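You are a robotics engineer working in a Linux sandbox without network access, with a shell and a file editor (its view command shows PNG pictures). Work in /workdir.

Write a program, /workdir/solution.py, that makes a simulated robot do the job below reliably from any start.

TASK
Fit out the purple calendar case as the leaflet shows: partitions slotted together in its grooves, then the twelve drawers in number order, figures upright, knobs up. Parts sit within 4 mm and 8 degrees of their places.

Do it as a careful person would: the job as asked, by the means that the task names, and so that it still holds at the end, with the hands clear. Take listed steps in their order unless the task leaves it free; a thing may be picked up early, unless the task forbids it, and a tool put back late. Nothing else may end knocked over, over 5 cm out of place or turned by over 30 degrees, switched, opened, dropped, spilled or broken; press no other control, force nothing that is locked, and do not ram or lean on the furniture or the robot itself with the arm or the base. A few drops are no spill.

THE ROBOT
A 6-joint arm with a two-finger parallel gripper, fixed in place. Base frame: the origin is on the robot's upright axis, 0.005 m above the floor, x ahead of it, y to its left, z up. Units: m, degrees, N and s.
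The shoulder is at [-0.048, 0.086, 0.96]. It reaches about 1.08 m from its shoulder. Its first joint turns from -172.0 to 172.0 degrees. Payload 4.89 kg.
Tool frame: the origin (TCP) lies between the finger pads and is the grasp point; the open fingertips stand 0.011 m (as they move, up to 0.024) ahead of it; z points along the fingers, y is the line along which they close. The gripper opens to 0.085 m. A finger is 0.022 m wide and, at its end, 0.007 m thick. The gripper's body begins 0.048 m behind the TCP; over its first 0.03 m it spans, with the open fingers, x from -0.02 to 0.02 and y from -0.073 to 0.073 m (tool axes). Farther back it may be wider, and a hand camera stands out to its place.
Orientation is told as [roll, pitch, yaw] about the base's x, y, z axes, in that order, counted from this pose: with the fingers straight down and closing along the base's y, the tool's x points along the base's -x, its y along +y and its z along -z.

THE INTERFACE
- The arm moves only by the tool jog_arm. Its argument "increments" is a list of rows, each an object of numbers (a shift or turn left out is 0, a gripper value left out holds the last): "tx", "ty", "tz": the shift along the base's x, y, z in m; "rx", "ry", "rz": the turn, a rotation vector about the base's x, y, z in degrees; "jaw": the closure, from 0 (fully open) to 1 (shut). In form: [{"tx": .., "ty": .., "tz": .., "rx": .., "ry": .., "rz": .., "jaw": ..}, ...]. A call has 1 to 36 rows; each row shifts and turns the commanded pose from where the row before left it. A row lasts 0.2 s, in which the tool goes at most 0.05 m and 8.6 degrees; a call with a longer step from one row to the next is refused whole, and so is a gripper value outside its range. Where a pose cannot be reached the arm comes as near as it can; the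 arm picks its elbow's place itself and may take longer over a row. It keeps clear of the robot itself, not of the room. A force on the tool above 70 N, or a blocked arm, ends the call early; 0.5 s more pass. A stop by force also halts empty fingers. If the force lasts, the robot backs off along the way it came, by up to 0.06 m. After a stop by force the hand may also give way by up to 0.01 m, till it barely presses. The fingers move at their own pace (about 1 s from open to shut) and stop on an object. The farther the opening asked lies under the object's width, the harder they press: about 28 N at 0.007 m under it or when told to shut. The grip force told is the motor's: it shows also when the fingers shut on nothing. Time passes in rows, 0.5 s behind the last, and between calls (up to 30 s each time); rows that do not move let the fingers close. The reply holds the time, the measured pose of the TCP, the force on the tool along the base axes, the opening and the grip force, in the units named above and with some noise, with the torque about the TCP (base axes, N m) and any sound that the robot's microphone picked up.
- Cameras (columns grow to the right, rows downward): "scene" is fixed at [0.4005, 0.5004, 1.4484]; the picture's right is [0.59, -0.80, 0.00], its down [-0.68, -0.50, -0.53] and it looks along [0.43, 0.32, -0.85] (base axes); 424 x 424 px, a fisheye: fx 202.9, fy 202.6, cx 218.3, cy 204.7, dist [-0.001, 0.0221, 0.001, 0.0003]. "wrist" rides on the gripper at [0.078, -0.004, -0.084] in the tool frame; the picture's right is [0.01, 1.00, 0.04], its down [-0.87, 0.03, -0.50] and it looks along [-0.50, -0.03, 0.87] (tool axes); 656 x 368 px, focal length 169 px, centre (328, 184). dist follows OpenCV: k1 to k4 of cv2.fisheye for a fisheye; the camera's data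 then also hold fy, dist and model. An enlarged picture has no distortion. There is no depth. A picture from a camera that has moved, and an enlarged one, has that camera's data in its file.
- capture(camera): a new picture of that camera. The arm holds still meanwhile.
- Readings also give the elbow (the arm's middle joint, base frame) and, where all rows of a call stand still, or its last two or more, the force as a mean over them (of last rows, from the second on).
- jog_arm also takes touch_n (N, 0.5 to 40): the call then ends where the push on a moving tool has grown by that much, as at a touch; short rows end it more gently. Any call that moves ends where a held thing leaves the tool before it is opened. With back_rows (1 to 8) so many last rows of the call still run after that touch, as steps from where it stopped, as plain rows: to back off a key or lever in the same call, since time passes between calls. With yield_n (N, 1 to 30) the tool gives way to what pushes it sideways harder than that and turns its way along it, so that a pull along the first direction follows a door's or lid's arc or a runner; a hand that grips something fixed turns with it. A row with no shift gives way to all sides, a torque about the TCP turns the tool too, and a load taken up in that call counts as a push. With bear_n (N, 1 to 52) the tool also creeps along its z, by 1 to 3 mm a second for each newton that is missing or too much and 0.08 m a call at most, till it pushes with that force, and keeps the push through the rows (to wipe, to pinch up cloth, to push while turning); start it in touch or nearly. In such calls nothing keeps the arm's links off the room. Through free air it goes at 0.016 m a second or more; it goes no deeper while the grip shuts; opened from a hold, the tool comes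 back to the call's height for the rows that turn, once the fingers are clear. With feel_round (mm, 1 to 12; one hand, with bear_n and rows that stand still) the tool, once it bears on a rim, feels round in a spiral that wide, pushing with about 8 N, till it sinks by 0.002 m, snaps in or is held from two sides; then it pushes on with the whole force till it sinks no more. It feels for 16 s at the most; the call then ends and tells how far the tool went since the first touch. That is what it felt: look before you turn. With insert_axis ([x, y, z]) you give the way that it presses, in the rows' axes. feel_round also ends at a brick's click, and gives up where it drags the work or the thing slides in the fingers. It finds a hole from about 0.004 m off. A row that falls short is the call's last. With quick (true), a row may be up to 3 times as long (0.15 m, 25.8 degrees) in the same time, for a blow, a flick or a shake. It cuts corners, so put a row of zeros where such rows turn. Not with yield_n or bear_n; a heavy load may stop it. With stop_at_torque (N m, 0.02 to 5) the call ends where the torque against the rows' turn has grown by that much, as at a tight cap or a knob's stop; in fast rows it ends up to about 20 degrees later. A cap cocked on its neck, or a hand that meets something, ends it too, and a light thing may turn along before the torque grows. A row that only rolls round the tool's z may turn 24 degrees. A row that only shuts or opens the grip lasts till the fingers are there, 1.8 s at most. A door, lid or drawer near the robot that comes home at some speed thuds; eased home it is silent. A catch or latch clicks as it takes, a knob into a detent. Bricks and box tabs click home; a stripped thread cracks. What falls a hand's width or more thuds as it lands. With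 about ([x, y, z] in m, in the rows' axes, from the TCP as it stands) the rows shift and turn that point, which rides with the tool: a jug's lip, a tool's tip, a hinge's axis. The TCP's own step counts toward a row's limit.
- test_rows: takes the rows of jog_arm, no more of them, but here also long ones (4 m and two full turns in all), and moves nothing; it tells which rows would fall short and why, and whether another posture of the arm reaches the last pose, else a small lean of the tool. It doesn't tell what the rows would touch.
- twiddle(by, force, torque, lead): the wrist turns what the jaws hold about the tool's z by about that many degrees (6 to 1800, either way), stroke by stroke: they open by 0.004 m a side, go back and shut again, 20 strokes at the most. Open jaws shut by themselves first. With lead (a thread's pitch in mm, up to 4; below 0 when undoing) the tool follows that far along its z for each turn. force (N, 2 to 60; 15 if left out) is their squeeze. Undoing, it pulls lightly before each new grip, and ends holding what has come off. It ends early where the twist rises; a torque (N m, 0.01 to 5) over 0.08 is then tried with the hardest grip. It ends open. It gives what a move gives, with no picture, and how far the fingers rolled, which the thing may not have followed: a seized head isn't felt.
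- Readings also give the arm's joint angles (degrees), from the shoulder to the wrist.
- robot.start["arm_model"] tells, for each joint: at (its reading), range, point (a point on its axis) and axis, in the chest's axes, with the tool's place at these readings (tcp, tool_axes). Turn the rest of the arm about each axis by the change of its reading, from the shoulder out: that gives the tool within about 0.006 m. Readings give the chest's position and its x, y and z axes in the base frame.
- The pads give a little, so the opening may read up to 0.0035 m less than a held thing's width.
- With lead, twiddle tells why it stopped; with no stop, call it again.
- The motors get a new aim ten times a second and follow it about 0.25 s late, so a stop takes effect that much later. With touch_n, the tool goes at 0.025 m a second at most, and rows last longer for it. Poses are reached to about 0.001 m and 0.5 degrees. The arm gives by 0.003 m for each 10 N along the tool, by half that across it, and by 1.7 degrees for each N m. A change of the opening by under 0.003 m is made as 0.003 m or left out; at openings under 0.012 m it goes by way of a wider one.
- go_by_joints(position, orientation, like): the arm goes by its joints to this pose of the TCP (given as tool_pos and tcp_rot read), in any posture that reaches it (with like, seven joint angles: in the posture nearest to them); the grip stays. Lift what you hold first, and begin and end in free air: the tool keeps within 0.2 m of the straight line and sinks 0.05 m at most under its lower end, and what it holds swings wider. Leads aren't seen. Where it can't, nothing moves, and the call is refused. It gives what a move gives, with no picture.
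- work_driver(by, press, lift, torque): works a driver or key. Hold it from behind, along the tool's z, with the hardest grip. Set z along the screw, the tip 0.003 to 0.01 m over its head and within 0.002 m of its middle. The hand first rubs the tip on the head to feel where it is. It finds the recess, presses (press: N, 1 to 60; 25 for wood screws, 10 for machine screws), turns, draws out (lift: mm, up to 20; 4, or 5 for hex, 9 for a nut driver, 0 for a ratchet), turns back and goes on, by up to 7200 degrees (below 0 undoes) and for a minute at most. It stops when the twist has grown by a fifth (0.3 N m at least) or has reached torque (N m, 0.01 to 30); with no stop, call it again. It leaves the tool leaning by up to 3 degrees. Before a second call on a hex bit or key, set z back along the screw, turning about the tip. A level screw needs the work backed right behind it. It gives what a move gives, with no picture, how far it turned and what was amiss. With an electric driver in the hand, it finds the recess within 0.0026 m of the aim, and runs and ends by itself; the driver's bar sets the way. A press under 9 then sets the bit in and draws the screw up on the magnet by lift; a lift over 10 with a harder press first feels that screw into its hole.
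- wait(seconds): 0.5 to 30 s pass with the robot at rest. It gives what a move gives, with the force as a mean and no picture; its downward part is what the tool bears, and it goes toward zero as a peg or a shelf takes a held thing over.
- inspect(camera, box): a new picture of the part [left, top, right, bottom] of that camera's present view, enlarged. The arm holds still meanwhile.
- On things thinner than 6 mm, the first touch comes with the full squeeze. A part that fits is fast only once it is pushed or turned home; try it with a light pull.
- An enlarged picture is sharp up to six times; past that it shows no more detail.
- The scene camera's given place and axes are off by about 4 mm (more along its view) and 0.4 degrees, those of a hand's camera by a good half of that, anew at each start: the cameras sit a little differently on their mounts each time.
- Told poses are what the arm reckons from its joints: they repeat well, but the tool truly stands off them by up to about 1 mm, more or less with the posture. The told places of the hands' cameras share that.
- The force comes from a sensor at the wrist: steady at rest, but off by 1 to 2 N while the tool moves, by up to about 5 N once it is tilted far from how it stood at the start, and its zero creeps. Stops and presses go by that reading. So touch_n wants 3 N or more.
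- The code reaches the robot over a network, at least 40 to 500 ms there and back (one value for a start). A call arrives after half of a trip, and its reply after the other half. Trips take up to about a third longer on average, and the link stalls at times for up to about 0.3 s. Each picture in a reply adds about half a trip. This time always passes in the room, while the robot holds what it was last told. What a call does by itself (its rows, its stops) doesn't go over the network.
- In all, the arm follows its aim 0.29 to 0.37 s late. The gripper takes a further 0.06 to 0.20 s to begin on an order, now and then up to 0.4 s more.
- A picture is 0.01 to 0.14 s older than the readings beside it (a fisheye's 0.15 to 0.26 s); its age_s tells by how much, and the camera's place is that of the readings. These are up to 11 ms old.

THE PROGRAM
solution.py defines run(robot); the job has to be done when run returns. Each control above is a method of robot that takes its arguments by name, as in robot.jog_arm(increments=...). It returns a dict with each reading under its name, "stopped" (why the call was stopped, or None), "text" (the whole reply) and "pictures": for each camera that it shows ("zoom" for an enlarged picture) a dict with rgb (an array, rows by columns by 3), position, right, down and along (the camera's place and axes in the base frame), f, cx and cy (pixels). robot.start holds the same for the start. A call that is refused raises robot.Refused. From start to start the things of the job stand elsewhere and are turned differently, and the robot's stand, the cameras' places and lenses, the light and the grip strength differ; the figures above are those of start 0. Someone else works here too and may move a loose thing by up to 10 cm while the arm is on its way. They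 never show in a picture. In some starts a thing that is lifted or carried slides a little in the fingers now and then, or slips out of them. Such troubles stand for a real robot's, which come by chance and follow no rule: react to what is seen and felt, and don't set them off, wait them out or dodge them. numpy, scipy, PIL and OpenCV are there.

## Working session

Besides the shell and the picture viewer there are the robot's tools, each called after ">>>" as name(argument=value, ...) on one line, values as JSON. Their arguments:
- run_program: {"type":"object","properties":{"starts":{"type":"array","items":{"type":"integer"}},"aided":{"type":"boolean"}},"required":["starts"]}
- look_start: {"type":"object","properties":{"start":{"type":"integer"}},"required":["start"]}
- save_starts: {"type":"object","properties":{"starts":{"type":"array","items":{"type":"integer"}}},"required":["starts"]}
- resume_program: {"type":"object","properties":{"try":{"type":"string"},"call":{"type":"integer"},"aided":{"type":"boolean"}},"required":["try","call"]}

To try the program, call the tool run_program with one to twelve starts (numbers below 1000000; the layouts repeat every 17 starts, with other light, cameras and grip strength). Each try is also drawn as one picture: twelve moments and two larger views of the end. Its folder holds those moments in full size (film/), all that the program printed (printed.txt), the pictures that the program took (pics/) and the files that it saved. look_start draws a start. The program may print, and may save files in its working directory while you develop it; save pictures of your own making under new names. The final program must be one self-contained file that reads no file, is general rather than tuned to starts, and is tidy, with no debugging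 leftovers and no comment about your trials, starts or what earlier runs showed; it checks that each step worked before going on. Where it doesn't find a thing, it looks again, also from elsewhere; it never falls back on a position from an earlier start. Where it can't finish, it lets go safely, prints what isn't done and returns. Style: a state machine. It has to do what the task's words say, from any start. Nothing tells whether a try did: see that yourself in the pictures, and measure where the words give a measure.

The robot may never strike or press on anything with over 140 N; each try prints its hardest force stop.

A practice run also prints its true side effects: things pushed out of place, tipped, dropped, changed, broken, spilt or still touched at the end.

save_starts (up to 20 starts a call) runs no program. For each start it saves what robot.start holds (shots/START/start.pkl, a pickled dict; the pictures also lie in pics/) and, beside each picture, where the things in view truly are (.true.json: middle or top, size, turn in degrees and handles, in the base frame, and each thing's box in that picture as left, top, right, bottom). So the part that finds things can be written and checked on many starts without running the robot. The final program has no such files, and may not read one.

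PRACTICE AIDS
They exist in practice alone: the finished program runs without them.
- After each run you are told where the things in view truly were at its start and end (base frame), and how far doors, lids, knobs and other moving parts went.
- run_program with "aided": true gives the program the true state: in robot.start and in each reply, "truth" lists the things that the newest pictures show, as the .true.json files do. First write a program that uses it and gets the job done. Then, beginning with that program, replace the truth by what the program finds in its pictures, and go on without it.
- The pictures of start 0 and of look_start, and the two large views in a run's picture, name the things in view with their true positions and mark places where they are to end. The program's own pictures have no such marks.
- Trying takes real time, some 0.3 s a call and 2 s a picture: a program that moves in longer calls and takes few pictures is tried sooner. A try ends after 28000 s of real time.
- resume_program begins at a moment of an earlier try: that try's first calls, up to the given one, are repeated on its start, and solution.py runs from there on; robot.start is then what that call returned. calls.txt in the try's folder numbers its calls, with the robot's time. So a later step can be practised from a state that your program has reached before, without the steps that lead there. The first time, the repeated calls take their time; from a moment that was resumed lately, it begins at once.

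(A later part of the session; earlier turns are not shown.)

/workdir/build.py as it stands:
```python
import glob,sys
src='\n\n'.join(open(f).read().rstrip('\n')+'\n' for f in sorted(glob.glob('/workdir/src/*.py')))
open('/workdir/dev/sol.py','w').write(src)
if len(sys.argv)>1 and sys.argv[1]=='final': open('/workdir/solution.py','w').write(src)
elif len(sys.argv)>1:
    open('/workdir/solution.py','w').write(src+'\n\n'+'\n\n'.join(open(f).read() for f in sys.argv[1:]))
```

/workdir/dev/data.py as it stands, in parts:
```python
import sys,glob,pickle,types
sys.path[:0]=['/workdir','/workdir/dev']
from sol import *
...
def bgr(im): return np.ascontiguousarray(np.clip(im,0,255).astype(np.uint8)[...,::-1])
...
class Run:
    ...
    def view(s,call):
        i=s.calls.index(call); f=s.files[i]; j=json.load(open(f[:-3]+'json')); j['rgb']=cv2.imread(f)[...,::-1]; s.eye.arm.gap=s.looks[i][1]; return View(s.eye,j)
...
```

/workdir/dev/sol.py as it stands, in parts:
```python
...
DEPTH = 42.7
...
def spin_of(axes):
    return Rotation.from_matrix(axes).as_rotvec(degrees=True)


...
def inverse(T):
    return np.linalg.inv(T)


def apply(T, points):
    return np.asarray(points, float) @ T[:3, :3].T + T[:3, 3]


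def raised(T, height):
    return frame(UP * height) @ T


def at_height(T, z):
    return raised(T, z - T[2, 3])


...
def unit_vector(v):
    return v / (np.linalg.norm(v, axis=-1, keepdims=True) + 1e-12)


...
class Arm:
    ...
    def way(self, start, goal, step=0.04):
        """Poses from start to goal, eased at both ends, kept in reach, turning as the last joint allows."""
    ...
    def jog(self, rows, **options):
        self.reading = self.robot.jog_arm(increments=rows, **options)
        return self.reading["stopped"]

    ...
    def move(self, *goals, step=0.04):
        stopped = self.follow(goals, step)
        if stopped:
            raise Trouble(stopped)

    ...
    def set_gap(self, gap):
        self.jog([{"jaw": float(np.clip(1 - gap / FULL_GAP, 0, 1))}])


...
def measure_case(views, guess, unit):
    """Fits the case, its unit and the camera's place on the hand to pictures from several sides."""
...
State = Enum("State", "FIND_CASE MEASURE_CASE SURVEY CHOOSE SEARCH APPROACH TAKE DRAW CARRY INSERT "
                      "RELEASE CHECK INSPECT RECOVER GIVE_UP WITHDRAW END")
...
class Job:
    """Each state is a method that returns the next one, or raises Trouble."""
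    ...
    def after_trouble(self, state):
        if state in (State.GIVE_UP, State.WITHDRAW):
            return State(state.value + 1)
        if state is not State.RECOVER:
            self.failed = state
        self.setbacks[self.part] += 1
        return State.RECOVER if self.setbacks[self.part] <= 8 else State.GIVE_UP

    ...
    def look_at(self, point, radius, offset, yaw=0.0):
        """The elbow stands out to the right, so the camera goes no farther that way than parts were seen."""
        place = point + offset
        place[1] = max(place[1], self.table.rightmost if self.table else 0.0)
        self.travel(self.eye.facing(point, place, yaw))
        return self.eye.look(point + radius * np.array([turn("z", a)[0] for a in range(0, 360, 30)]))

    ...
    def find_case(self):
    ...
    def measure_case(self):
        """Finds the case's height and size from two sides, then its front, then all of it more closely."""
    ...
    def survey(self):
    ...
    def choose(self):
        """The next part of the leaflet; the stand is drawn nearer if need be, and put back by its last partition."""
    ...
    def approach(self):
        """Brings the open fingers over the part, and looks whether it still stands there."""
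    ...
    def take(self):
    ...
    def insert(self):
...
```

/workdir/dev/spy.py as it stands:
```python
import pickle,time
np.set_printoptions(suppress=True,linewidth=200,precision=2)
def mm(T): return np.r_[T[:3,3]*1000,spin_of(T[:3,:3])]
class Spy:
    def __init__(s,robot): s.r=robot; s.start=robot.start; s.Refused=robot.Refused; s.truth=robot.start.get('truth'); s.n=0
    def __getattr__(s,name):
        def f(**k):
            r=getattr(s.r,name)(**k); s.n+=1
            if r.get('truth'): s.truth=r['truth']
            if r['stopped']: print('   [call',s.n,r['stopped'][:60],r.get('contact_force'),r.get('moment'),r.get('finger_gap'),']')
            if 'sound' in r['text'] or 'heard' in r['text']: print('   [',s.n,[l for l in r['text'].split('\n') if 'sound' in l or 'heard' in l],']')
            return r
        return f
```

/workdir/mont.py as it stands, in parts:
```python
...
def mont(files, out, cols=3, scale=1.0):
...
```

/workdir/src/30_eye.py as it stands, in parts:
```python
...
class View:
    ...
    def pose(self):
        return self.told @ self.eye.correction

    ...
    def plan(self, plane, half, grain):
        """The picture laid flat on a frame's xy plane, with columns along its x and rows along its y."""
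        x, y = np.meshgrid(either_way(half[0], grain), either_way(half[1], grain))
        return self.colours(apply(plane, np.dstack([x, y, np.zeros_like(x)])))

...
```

View /workdir/runs/013_start200/film.png

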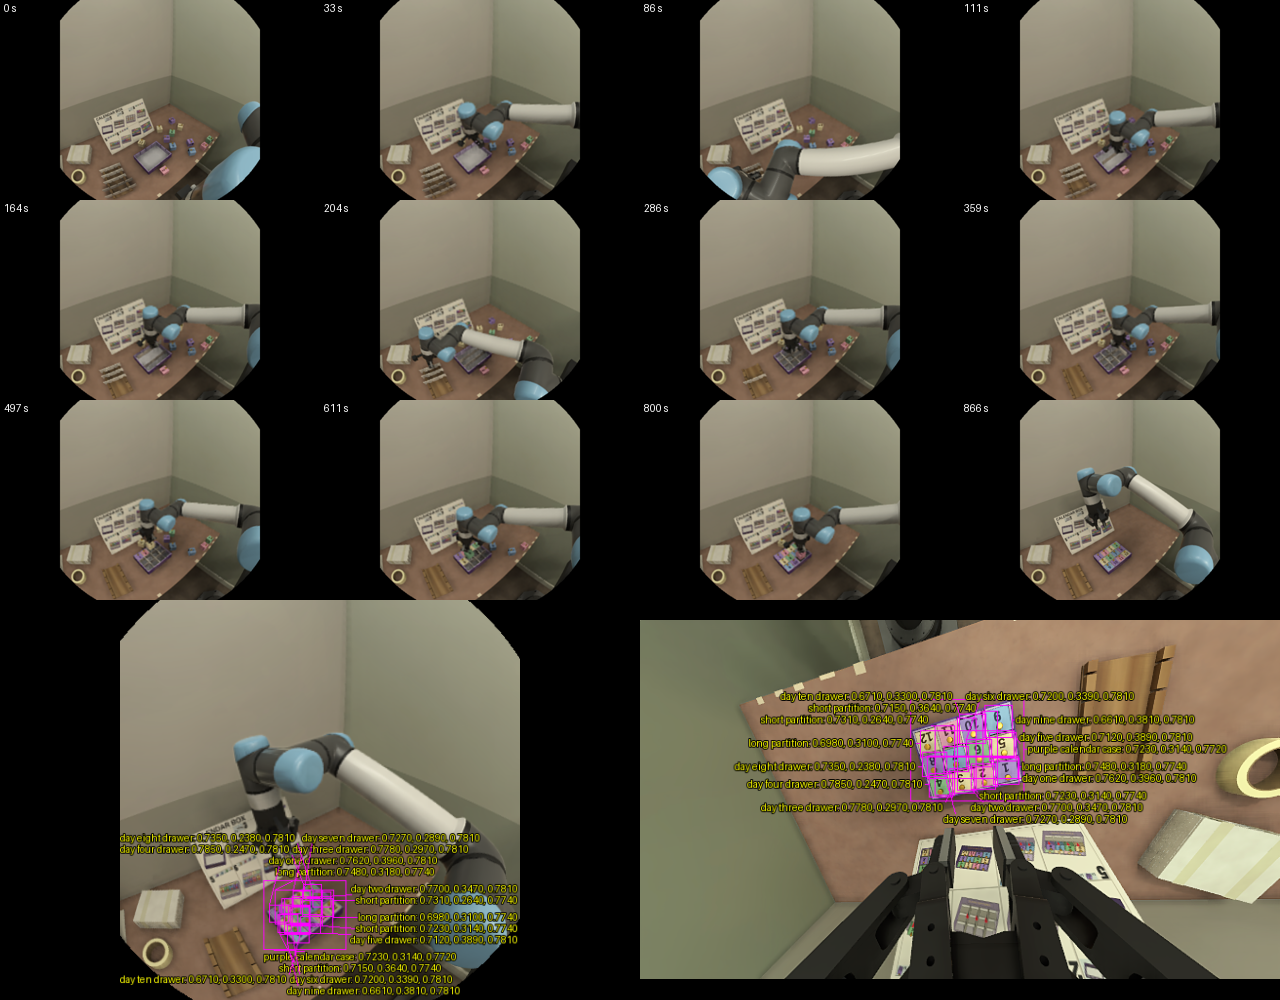

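```bash
cd /workdir
for s in 202 208; do echo == $s; sed -n '1,/drawer 1/p' runs/013_start$s/printed.txt | grep -v -E '^(take|release|approach|carry|recover|!!|INSERT)' | cut -c1-170 | sed 's/stopped in row//; s/the commanded pose.*\[-*[0-9]/[/' | head -90; done
```

```text
== 202
find_case 0 2 
measure_case 2 16 (array([682.27, 182.18, 789.66,   0.  ,   0.  , -87.  ]), np.float64(202.73854907112457), array([ 0.62,  0.91,  1.8 ,  0.14, -0.  ,  0.02]), {'name': 'p
survey 16 38 
choose 38 38 ('a long partition', False)
   refit False 1.0 [ 0.32 -0.08  0.01 -0.    0.   -0.01]
   case True [-0.12  0.13  0.01]
   refit True 0.96 [-0.   -0.16  0.    0.    0.   -0.03]
insert 49 55 (array([-0.13, -0.04, -0.35, -0.2 , -0.1 ,  0.26]), [-0.3, 0.9, 1.4])
   case True [-0.13 -0.14  0.21]
   [call 62  7: the force on the tool changed by as much a [0.0, 0.0, 1.0] [0.0, 0.02, 0.01] 0.0 ]
   press -1.0 [0.0, 0.0, 1.0]
   [call 65  7: the force on the tool changed by as much a [0.0, -0.4, 1.0] [0.07, 0.02, 0.03] 0.0 ]
   press -0.9 [0.0, -0.4, 1.0]
check 57 65 [ 0.   -0.   -0.96  0.    0.    0.  ]
choose 65 65 ('a long partition', False)
   refit False 0.93 [ 0.26  0.04  0.01 -0.   -0.    0.03]
   case True [ 0.08 -0.02 -0.01]
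   refit True 1.0 [-0.    0.21 -0.    0.    0.    0.24]
   [call 82  5: the force on the tool changed by as much a [0.5, -0.2, -0.4] [0.04, 0.02, 0.04] 0.0028 ]
insert 75 82 (array([ 0.18, -0.06, 36.25,  0.  ,  0.1 , -0.47]), [0.5, -0.2, -0.4])
   case True [-0.65 -0.22 -0.31]
   refit True 0.96 [ 0.    0.17 -0.   -0.   -0.    0.21]
   [call 89  5: the force on the tool changed by as much a [0.2, 0.5, 0.3] [-0.08, 0.04, 0.0] 0.0028 ]
insert 86 89 (array([-0.1 , -0.19, 36.24, -0.2 , -0.2 ,  0.25]), [0.2, 0.5, 0.3])
   case True [-0.34 -0.54 -0.08]
   refit True 1.0 [ 0.    0.04 -0.    0.   -0.    0.02]
   [call 96  5: the force on the tool changed by as much a [0.3, -0.1, 0.8] [-0.02, -0.01, 0.02] 0.0028 ]
insert 93 96 (array([-1.25, -0.46, 38.56,  0.3 ,  0.1 , -0.26]), [0.3, -0.1, 0.8])
   case True [-0.35  0.03  0.03]
   refit True 1.0 [ 0.    0.09 -0.   -0.   -0.    0.08]
   [call 103  9: the force on the tool changed by as much a [0.2, 0.3, -2.2] [-0.03, -0.03, 0.0] 0.0028 ]
insert 100 104 (array([ 0.97, -0.49,  2.38, -0.01, -0.7 ,  0.19]), [-0.2, 1.3, 4.2])
   case True [ 1.2  -0.97 -0.17]
   [call 111  7: the force on the tool changed by as much a [0.0, -0.2, 1.6] [0.0, 0.02, 0.02] 0.0 ]
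   press -1.1 [0.0, -0.2, 1.6]
   [call 114  7: the force on the tool changed by as much a [-0.3, 0.2, 1.1] [-0.04, -0.02, 0.01] 0.0 ]
   press -1.1 [-0.3, 0.2, 1.1]
check 106 114 [ 0.    0.   -1.06  0.    0.    0.  ]
choose 114 114 ('a short partition', False)
   refit False 0.99 [-0.51  0.15 -0.04 -0.    0.   -0.01]
   case True [0.12 0.25 0.03]
   refit True 1.0 [-0.    0.42 -0.    0.   -0.    0.11]
   [call 135  4: the force on the tool changed by as much a [0.3, 0.1, -0.4] [-0.01, 0.06, 0.01] 0.0028 ]
insert 128 135 (array([ 0.07, -0.28, 41.89,  0.1 , -0.2 , -0.2 ]), [0.3, 0.1, -0.4])
   case True [ 0.2  -0.04 -0.12]
   refit True 1.0 [-0.   -0.03 -0.    0.   -0.    0.01]
   [call 146  4: the force on the tool changed by as much a [-0.4, 0.4, 0.2] [-0.06, -0.04, 0.01] 0.0028 ]
insert 139 146 (array([ 0.08, -0.51, 42.29,  0.1 , -0.2 ,  0.43]), [-0.4, 0.4, 0.2])
   case True [ 0.56 -0.34  0.17]
   refit True 1.0 [ 0. -0. -0.  0. -0. -0.]
   [call 153  4: the force on the tool changed by as much a [-0.2, 0.6, 0.6] [-0.07, -0.04, 0.0] 0.0028 ]
insert 150 153 (array([-1.38, -0.39, 42.99, -0.2 ,  0.1 , -0.34]), [-0.2, 0.6, 0.6])
   case True [0.11 0.12 0.03]
   refit True 1.0 [ 0.    0.03 -0.    0.   -0.    0.05]
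   [call 160  3: the force on the tool changed by as much a [0.1, 0.2, 0.9] [-0.02, 0.04, 0.0] 0.0028 ]
insert 157 160 (array([ 1.21, -0.76, 44.09,  0.1 ,  0.  ,  0.18]), [0.1, 0.2, 0.9])
   case True [-0.26  0.39 -0.17]
   refit True 1.0 [ 0.    0.01 -0.    0.   -0.   -0.01]
   [call 167  4: the force on the tool changed by as much a [-0.1, 0.1, 0.3] [-0.03, -0.01, -0.01] 0.0028 ]
insert 164 167 (array([ 0.66,  0.7 , 41.89,  0.1 , -0.  , -0.17]), [-0.1, 0.1, 0.3])
   case True [-0.31  0.49 -0.14]
   refit True 0.97 [-0.   -0.02 -0.    0.   -0.   -0.03]
   [call 175  12: the force on the tool changed by as much  [0.2, -0.2, 1.6] [0.04, 0.0, 0.04] 0.0028 ]
   [call 176  5: the force on the tool changed by as much a [0.2, -0.3, 2.3] [0.02, 0.08, 0.03] 0.0028 ]
insert 171 176 (array([-1.19,  0.03,  5.29,  0.1 ,  0.2 , -0.06]), [0.2, -0.3, 2.3])
   case True [ 0.19 -0.61  0.03]
   [call 183  6: the force on the tool changed by as much a [0.4, 0.5, 2.1] [-0.07, 0.03, 0.01] 0.0 ]
   press -0.9 [0.4, 0.5, 2.1]
   [call 186  6: the force on the tool changed by as much a [0.3, -0.1, 1.3] [0.03, 0.04, 0.01] 0.0 ]
   press -1.1 [0.3, -0.1, 1.3]
check 178 186 [ 0.    0.   -1.06  0.    0.    0.  ]
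choose 186 186 ('a short partition', False)
   refit False 1.0 [-0.09 -0.04 -0.01 -0.    0.   -0.02]
   case True [-0.04 -0.05 -0.03]
   refit True 0.91 [-0.    0.27 -0.    0.   -0.    0.16]
   [call 207  13: the force on the tool changed by as much  [-0.8, 0.3, 0.8] [-0.01, -0.13, 0.04] 0.0028 ]
insert 200 208 (array([-0.39,  0.02,  3.03, -0.  , -0.1 , -0.13]), [-3.3, -0.4, 8.0])
   case True [ 0.24  0.22 -0.03]
   [call 215  7: the force on the tool changed by as much a [-0.4, -0.3, 1.5] [0.06, -0.09, 0.01] 0.0 ]
   press -0.9 [-0.4, -0.3, 1.5]
   [call 218  7: the force on the tool changed by as much a [0.2, -0.1, 1.6] [0.01, 0.01, 0.02] 0.0 ]
   press -0.9 [0.2, -0.1, 1.6]
check 210 218 [ 0.    0.   -0.86  0.    0.    0.  ]
choose 218 218 ('a short partition', False)
   refit False 0.97 [-0.14  1.46 -0.08 -0.    0.    0.03]
   case True [-0.26 -0.09 -0.01]
   refit True 1.0 [ 0.   -0.17 -0.    0.   -0.   -0.03]
insert 228 231 (array([ 0.49, -0.1 , -0.56, -0.  ,  0.1 ,  0.22]), [0.2, 0.0, 1.8])
   case True [ 0.06 -0.15  0.01]
   [call 238  7: the force on the tool changed by as much a [0.2, 0.6, 1.5] [-0.11, 0.03, 0.02] 0.0 ]
== 208
find_case 0 2 
measure_case 2 16 (array([ 749.94,  145.98,  792.09,   -0.  ,   -0.  , -174.48]), np.float64(206.34513405133842), array([ 2.28,  0.95, -3.24,  0.24,  0.15, -0.04]), {'nam
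survey 16 38 
choose 38 38 ('a long partition', False)
   refit False 0.94 [ 0.4  -0.09  0.01 -0.    0.   -0.03]
   case True [ 0.05 -0.03 -0.01]
   refit True 0.88 [ 0.   -0.1  -0.    0.   -0.    0.07]
insert 48 55 (array([-0.2 ,  0.44, -0.01, -0.  ,  0.  ,  0.16]), [-0.4, -0.5, 0.1])
   case True [-0.14  0.16  0.02]
   [call 62  7: the force on the tool changed by as much a [0.3, -0.2, 1.2] [0.05, -0.01, 0.01] 0.0 ]
   press -0.7 [0.3, -0.2, 1.2]
   [call 65  7: the force on the tool changed by as much a [0.2, -0.2, 1.0] [0.04, -0.03, 0.02] 0.0 ]
   press -0.6 [0.2, -0.2, 1.0]
check 57 65 [ 0.    0.   -0.69  0.    0.   -0.  ]
choose 65 65 ('a long partition', False)
   refit False 0.92 [ 0.49  0.04  0.01 -0.    0.   -0.03]
   case True [ 0.02 -0.34 -0.01]
   refit True 0.88 [ 0.   -0.1  -0.   -0.   -0.    0.06]
insert 78 85 (array([ 0.02,  0.56, -0.32,  0.  , -0.1 ,  0.14]), [-0.1, 0.0, 0.3])
   case True [-0.05 -0.01  0.  ]
   [call 92  7: the force on the tool changed by as much a [0.5, 0.3, 1.1] [-0.03, 0.02, 0.02] 0.0 ]
   press -0.8 [0.5, 0.3, 1.1]
   [call 95  7: the force on the tool changed by as much a [-0.2, -0.4, 0.7] [0.08, -0.06, 0.01] 0.0 ]
   press -0.6 [-0.2, -0.4, 0.7]
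check 87 95 [-0.    0.   -0.79  0.    0.   -0.  ]
choose 95 95 ('a short partition', False)
   refit False 0.91 [ 0.37 -0.05  0.   -0.    0.    0.07]
   case True [0.47 0.38 0.02]
   refit True 0.97 [ 0.   -0.21  0.   -0.    0.    0.01]
   [call 110  5: the force on the tool changed by as much a [-0.1, -0.2, -0.6] [0.04, -0.04, -0.01] 0.0029 ]
insert 106 110 (array([ 0.21,  0.29, 36.59, -0.1 ,  0.2 ,  0.16]), [-0.1, -0.2, -0.6])
   case True [-0.27  0.12  0.11]
   refit True 1.0 [-0.    0.    0.   -0.    0.   -0.01]
   [call 117  5: the force on the tool changed by as much a [-0.1, 0.2, 0.1] [0.0, 0.0, 0.06] 0.0029 ]
insert 114 117 (array([ 0.42, -0.15, 36.59,  0.3 , -0.3 , -0.36]), [-0.1, 0.2, 0.1])
   case True [-0.08 -0.37 -0.04]
   refit True 1.0 [-0.    0.    0.   -0.    0.    0.02]
insert 121 124 (array([-1.08, -1.01, -0.11, -0.1 ,  0.2 ,  0.1 ]), [0.4, 0.0, 0.0])
   case True [ 0.08 -0.34  0.12]
   [call 131  7: the force on the tool changed by as much a [-0.2, -0.1, 1.0] [0.03, -0.04, 0.02] 0.0 ]
   press -0.6 [-0.2, -0.1, 1.0]
   [call 134  7: the force on the tool changed by as much a [-0.3, -0.6, 1.2] [0.09, -0.06, 0.02] 0.0 ]
   press -0.6 [-0.3, -0.6, 1.2]
check 126 134 [ 0.   -0.   -0.59  0.    0.   -0.  ]
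choose 134 134 ('a short partition', False)
   refit False 0.95 [ 0.43 -0.2  -0.03 -0.    0.   -0.02]
   case True [-0.22  0.33 -0.04]
   refit True 1.0 [ 0.   -0.19  0.   -0.    0.   -0.01]
insert 146 153 (array([-0.34,  0.2 , -0.05,  0.2 , -0.  , -0.3 ]), [-0.4, -0.1, 2.2])
   case True [-0.82 -0.33 -0.11]
   [call 160  7: the force on the tool changed by as much a [0.1, -0.2, 0.8] [0.04, -0.01, 0.01] 0.0 ]
   press -0.8 [0.1, -0.2, 0.8]
   [call 163  7: the force on the tool changed by as much a [-0.2, 0.2, 0.4] [-0.01, -0.05, 0.02] 0.0 ]
   press -0.8 [-0.2, 0.2, 0.4]
check 155 163 [ 0.    0.   -0.79  0.    0.   -0.  ]
choose 163 163 ('a short partition', False)
   refit False 0.71 [ 0.3  -0.59 -0.01 -0.    0.    0.05]
   case True [ 0.05 -0.01 -0.01]
   refit True 0.91 [-0.   -0.18  0.   -0.    0.    0.02]
insert 177 184 (array([ 0.  , -0.35, -0.06,  0.2 ,  0.1 ,  0.05]), [-0.1, 0.5, 1.1])
   case True [0.01 0.3  0.01]
   [call 191  7: the force on the tool changed by as much a [-0.1, 0.2, 0.5] [0.0, -0.04, 0.0] 0.0 ]
   press -0.8 [-0.1, 0.2, 0.5]
   [call 194  7: the force on the tool changed by as much a [-0.6, -0.1, 0.4] [0.04, -0.11, 0.02] 0.0 ]
   press -0.6 [-0.6, -0.1, 0.4]
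check 186 194 [-0.    0.   -0.79  0.    0.   -0.  ]
choose 194 194 ('drawer 1', False)
```

```bash
cd /workdir && cat mont.py; cat > /tmp/a.py <<'E'
import sys; sys.path.insert(0,'/workdir/dev')
from data import *
R=Run('013*202'); print(R.calls[:60])
ims=[]
for r,cs in ((R,(49,75,100,128,171,200)),(Run('013*208'),(106,146))):
  for c in cs:
    v=r.view(c); im=bgr(v.image); cv2.putText(im,str(c),(5,25),0,0.8,(0,0,255),2); ims.append(im); print(c,v.f,im.shape)
cv2.imwrite('/tmp/a.png',np.vstack([np.hstack(ims[i:i+2]) for i in range(0,8,2)]))
E
python3 /tmp/a.py
```

```text
import sys, cv2, numpy as np
def mont(files, out, cols=3, scale=1.0):
    ims=[cv2.imread(f) if isinstance(f,str) else f for f in files]
    ims=[cv2.resize(i,None,fx=scale,fy=scale,interpolation=cv2.INTER_CUBIC if scale>1 else cv2.INTER_AREA) for i in ims]
    h=max(i.shape[0] for i in ims); w=max(i.shape[1] for i in ims)
    rows=(len(ims)+cols-1)//cols
    M=np.zeros((rows*h,cols*w,3),np.uint8)
    for k,i in enumerate(ims):
        if i.ndim==2: i=np.dstack([i]*3)
        M[k//cols*h:k//cols*h+i.shape[0],k%cols*w:k%cols*w+i.shape[1]]=i
    cv2.imwrite(out,M)
if __name__=='__main__':
    mont(sys.argv[4:],sys.argv[1],int(sys.argv[2]),float(sys.argv[3]))
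[2, 4, 6, 8, 10, 12, 14, 16, 18, 20, 22, 24, 26, 28, 30, 32, 34, 36, 38, 41, 48, 49, 58, 68, 74, 75, 85, 86, 92, 93, 99, 100, 107, 117, 127, 128, 138, 139, 149, 150, 156, 157, 163, 164, 170, 171, 179, 189, 199, 200, 211, 221, 227, 228, 234, 244, 254, 255, 263, 264]
49 254.2 (368, 656, 3)
75 253.4 (368, 656, 3)
100 253.4 (368, 656, 3)
128 308.8 (368, 656, 3)
171 308.3 (368, 656, 3)
200 311.3 (368, 656, 3)
106 309.9 (368, 656, 3)
146 309.9 (368, 656, 3)
```

View /tmp/a.png

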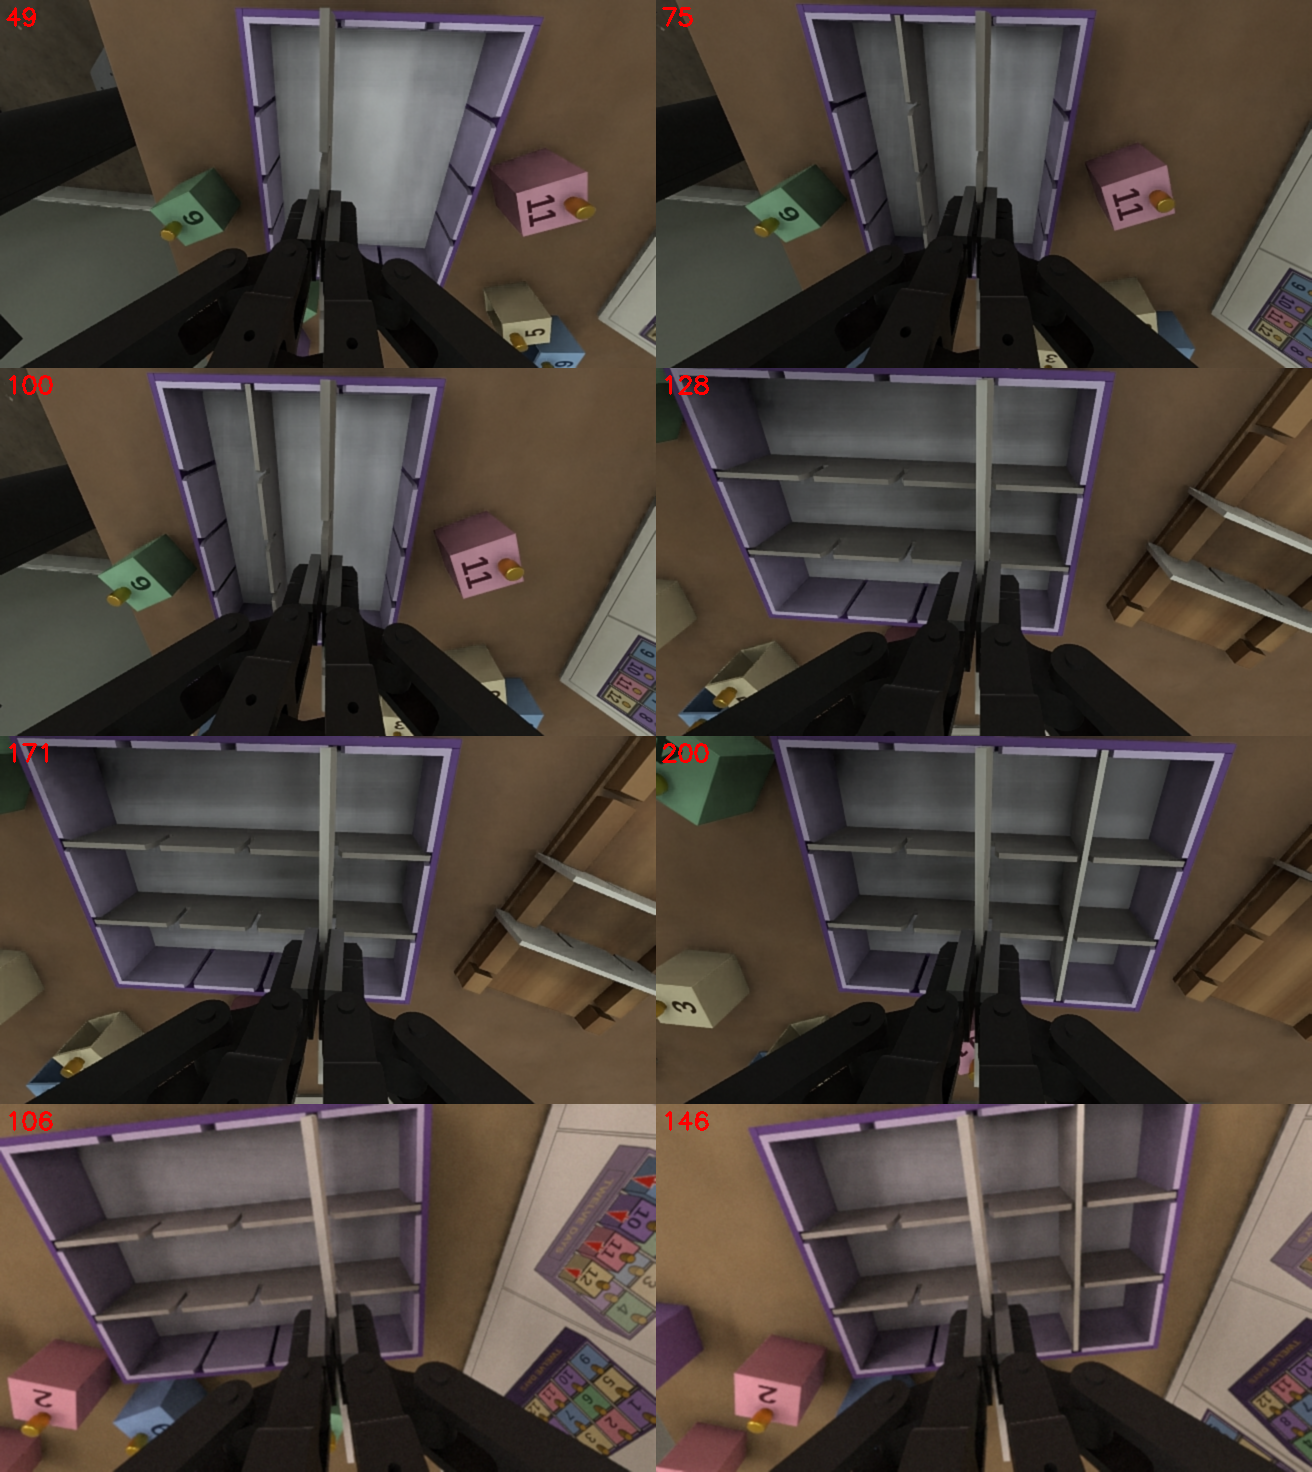

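```bash
cd /workdir && cat > /tmp/a.py <<'E'
import sys; sys.path.insert(0,'/workdir/dev')
from data import *
R=Run('013*203'); print(R.calls[20:45],R.calls[-20:])
ims=[]
for c in (80,82,84,R.calls[-1]):
    v=R.view(c); im=bgr(v.image); cv2.putText(im,str(c),(5,25),0,0.8,(0,0,255),2); ims.append(im)
mont(ims,'/tmp/a.png',2)
E
python3 /tmp/a.py; grep -E '^search' runs/013_start203/printed.txt | cut -c1-100 | awk '{k=$6$7$8$9$10$11$12; if(k!=p)print; p=k}' | head; tail -30 runs/013_start203/printed.txt | cut -c1-150 | grep -v '^ *$' | tail -22
```

```text
[51, 52, 61, 71, 80, 82, 84, 86, 88, 90, 92, 94, 96, 98, 100, 102, 104, 106, 108, 110, 112, 114, 116, 118, 120] [3207, 3208, 3210, 3211, 3213, 3214, 3216, 3217, 3219, 3220, 3223, 3224, 3226, 3227, 3229, 3230, 3232, 3233, 3235, 3236]
search 78 84 ('!!', False, [('long part', [0.7, 0.577, 0.78], -87.0, 1, [0.759, 0.802]), ('long part
   refit True 0.95 [ 0.    0.02  0.   -0.   -0.   -0.01]
   case True [-0.  0.  0.]
   refit True 0.95 [ 0.   -0.01  0.   -0.   -0.    0.01]
carry 3204 3220 
CARRY: a long partition doesn't come in line with its seat
!! recover 3220 a long partition 0.0029 [750.8 267.2 942.4]
recover 3220 3220 
   case True [-0.03  0.03 -0.  ]
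   refit True 0.95 [ 0.    0.    0.   -0.   -0.   -0.01]
   case True [0.   0.01 0.  ]
   refit True 0.97 [ 0.    0.01  0.   -0.   -0.   -0.  ]
   case True [-0.02 -0.    0.  ]
   refit True 0.95 [ 0.   -0.01  0.   -0.   -0.    0.01]
   case True [-0.01 -0.02 -0.01]
   refit True 0.95 [-0. -0.  0. -0. -0.  0.]
   case True [0.01 0.03 0.  ]
   refit True 1.0 [ 0.   -0.    0.   -0.   -0.    0.04]
carry 3220 3236 
CARRY: a long partition doesn't come in line with its seat
give_up 3236 3238 
withdraw 3238 3241 
Not done: a long partition, a short partition, a short partition, a short partition, drawer 1, drawer 2, drawer 3, drawer 4, drawer 5, drawer 6, drawe
```

View /tmp/a.png

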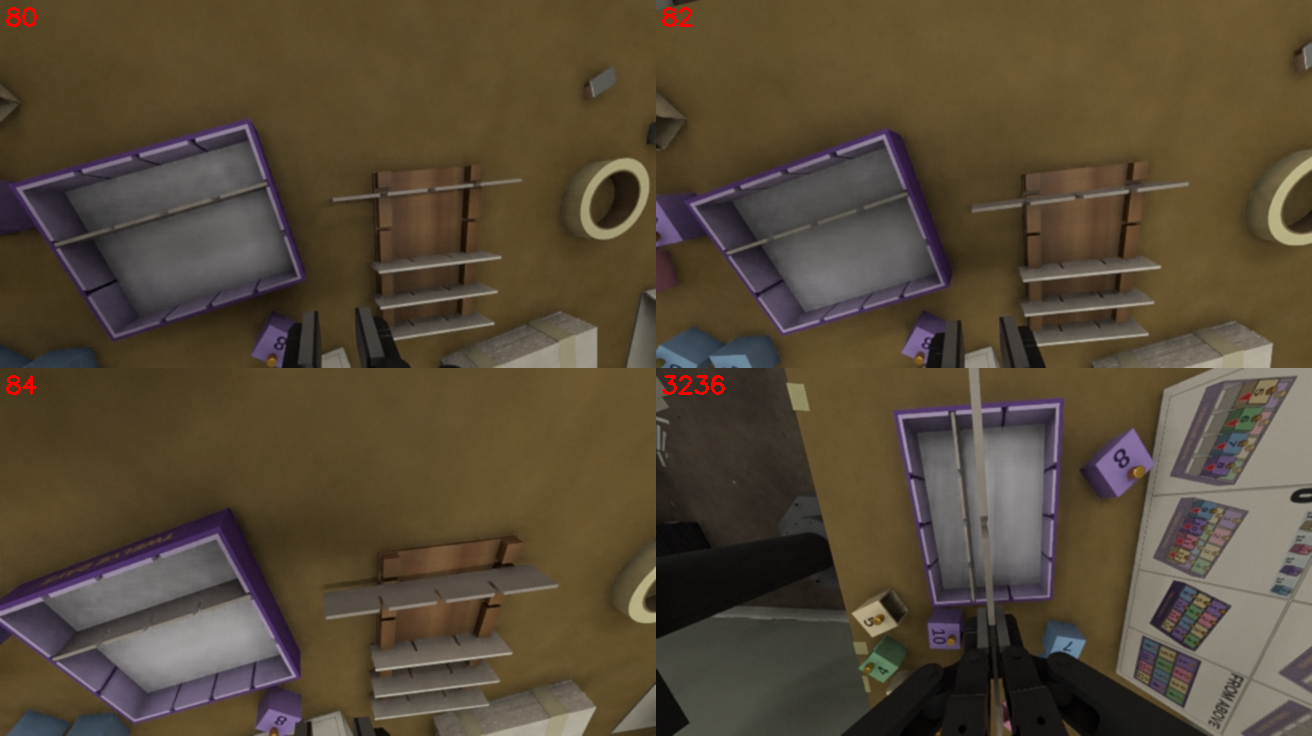

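```bash
cd /workdir
cat > dev/exp4.py <<'E'
ROUND=((0,(-0.15,0,0.22)),(70,(-0.03,-0.13,0.23)),(0,(0.04,0,0.27)),(-70,(-0.03,0.13,0.23)),(0,(-0.06,0.03,0.26)))
def run(robot):
    spy=Spy(robot); job=Job(spy); arm=job.arm
    rng=np.random.default_rng(int(abs(robot.start['tool_pos'][2]*1e4+robot.start['tool_pos'][0]*1e7)))
    job.find_case(); job.measure_case(); job.survey(); T=job.table; log=[]
    first=[p.pose for p in T.parts]
    kindA=rng.random()<0.55
    n0=int(rng.integers(0,3)) if kindA else 5+int(rng.integers(0,5))
    print('kind',kindA,n0)
    def save(): pickle.dump(dict(log=log,mount=job.eye.mount,correction=job.eye.correction,unit=T.unit,first=first,start={k:v for k,v in robot.start.items() if k!='pictures'}),open('log.pkl','wb'))
    for i,part in enumerate(T.parts[:5] if kindA else T.parts):
        job.part=part; job.motion=None
        try:
            if i<n0:
                st=job.choose(); k=0
                while not part.done and k<40:
                    k+=1
                    try: st=getattr(job,st.name.lower())()
                    except Trouble as t:
                        print(st,t)
                        if st is State.CHECK: part.done=True
                        st=job.after_trouble(st)
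                continue
            job.approach(); job.take()
            arm.move(raised(arm.aim,0.02),step=0.012)
            z=T.overhead+DEPTH*T.unit
            goal=at_height(job.plan.target,z)@inverse(job.hold); up=at_height(arm.aim,goal[2,3])
            a=arm.way(arm.aim,up); b=arm.way(up,goal); poses=[arm.aim]+a+b+b[-1:]*3
            rows=[dict(zip(("tx","ty","tz","rx","ry","rz"),np.r_[q[:3,3]-p[:3,3],spin_of(q[:3,:3]@p[:3,:3].T)].tolist())) for p,q in zip(poses,poses[1:])]
            k=len(a)+1+int(rng.random()**1.5*min(len(b),9 if kindA else 12))
            rows[k]['jaw']=0.6; arm.jog(rows[:k+2]); arm.aim=arm.pose; arm.set_gap(0.03)
            here=apply(arm.pose@job.hold,part.body.mean(0)); back=(part.middle-here)*(1,1,0); job.hold=None
            c=here+unit_vector(back)*min(0.04,np.linalg.norm(back)/2); c[2]=T.z+0.03
            arm.move(raised(arm.aim,0.05))
            views=[job.look_at(c,0.18 if kindA else 0.13,o,y) for y,o in ROUND]
            log.append(dict(i=i,centre=c,truth=spy.truth,case=T.case,parts=[(p.pose,p.done) for p in T.parts],views=[{k:(v.astype(np.float16) if k=='image' else v) for k,v in w.__dict__.items() if k!='eye'} for w in views]))
            print(i,k-len(a),len(b),c); part.pose=None
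        except Trouble as t:
            print(i,t); job.hold=None; arm.set_gap(0.03); arm.move(raised(arm.aim,0.08)); part.pose=None
    save(); print(' '*3000)
E
python3 build.py dev/spy.py dev/exp4.py; python3 -c "import cv2; print(cv2.__version__, cv2.createLineSegmentDetector())"
```

```text
4.12.0 < cv2.LineSegmentDetector 0x7fe737e58c10>
```

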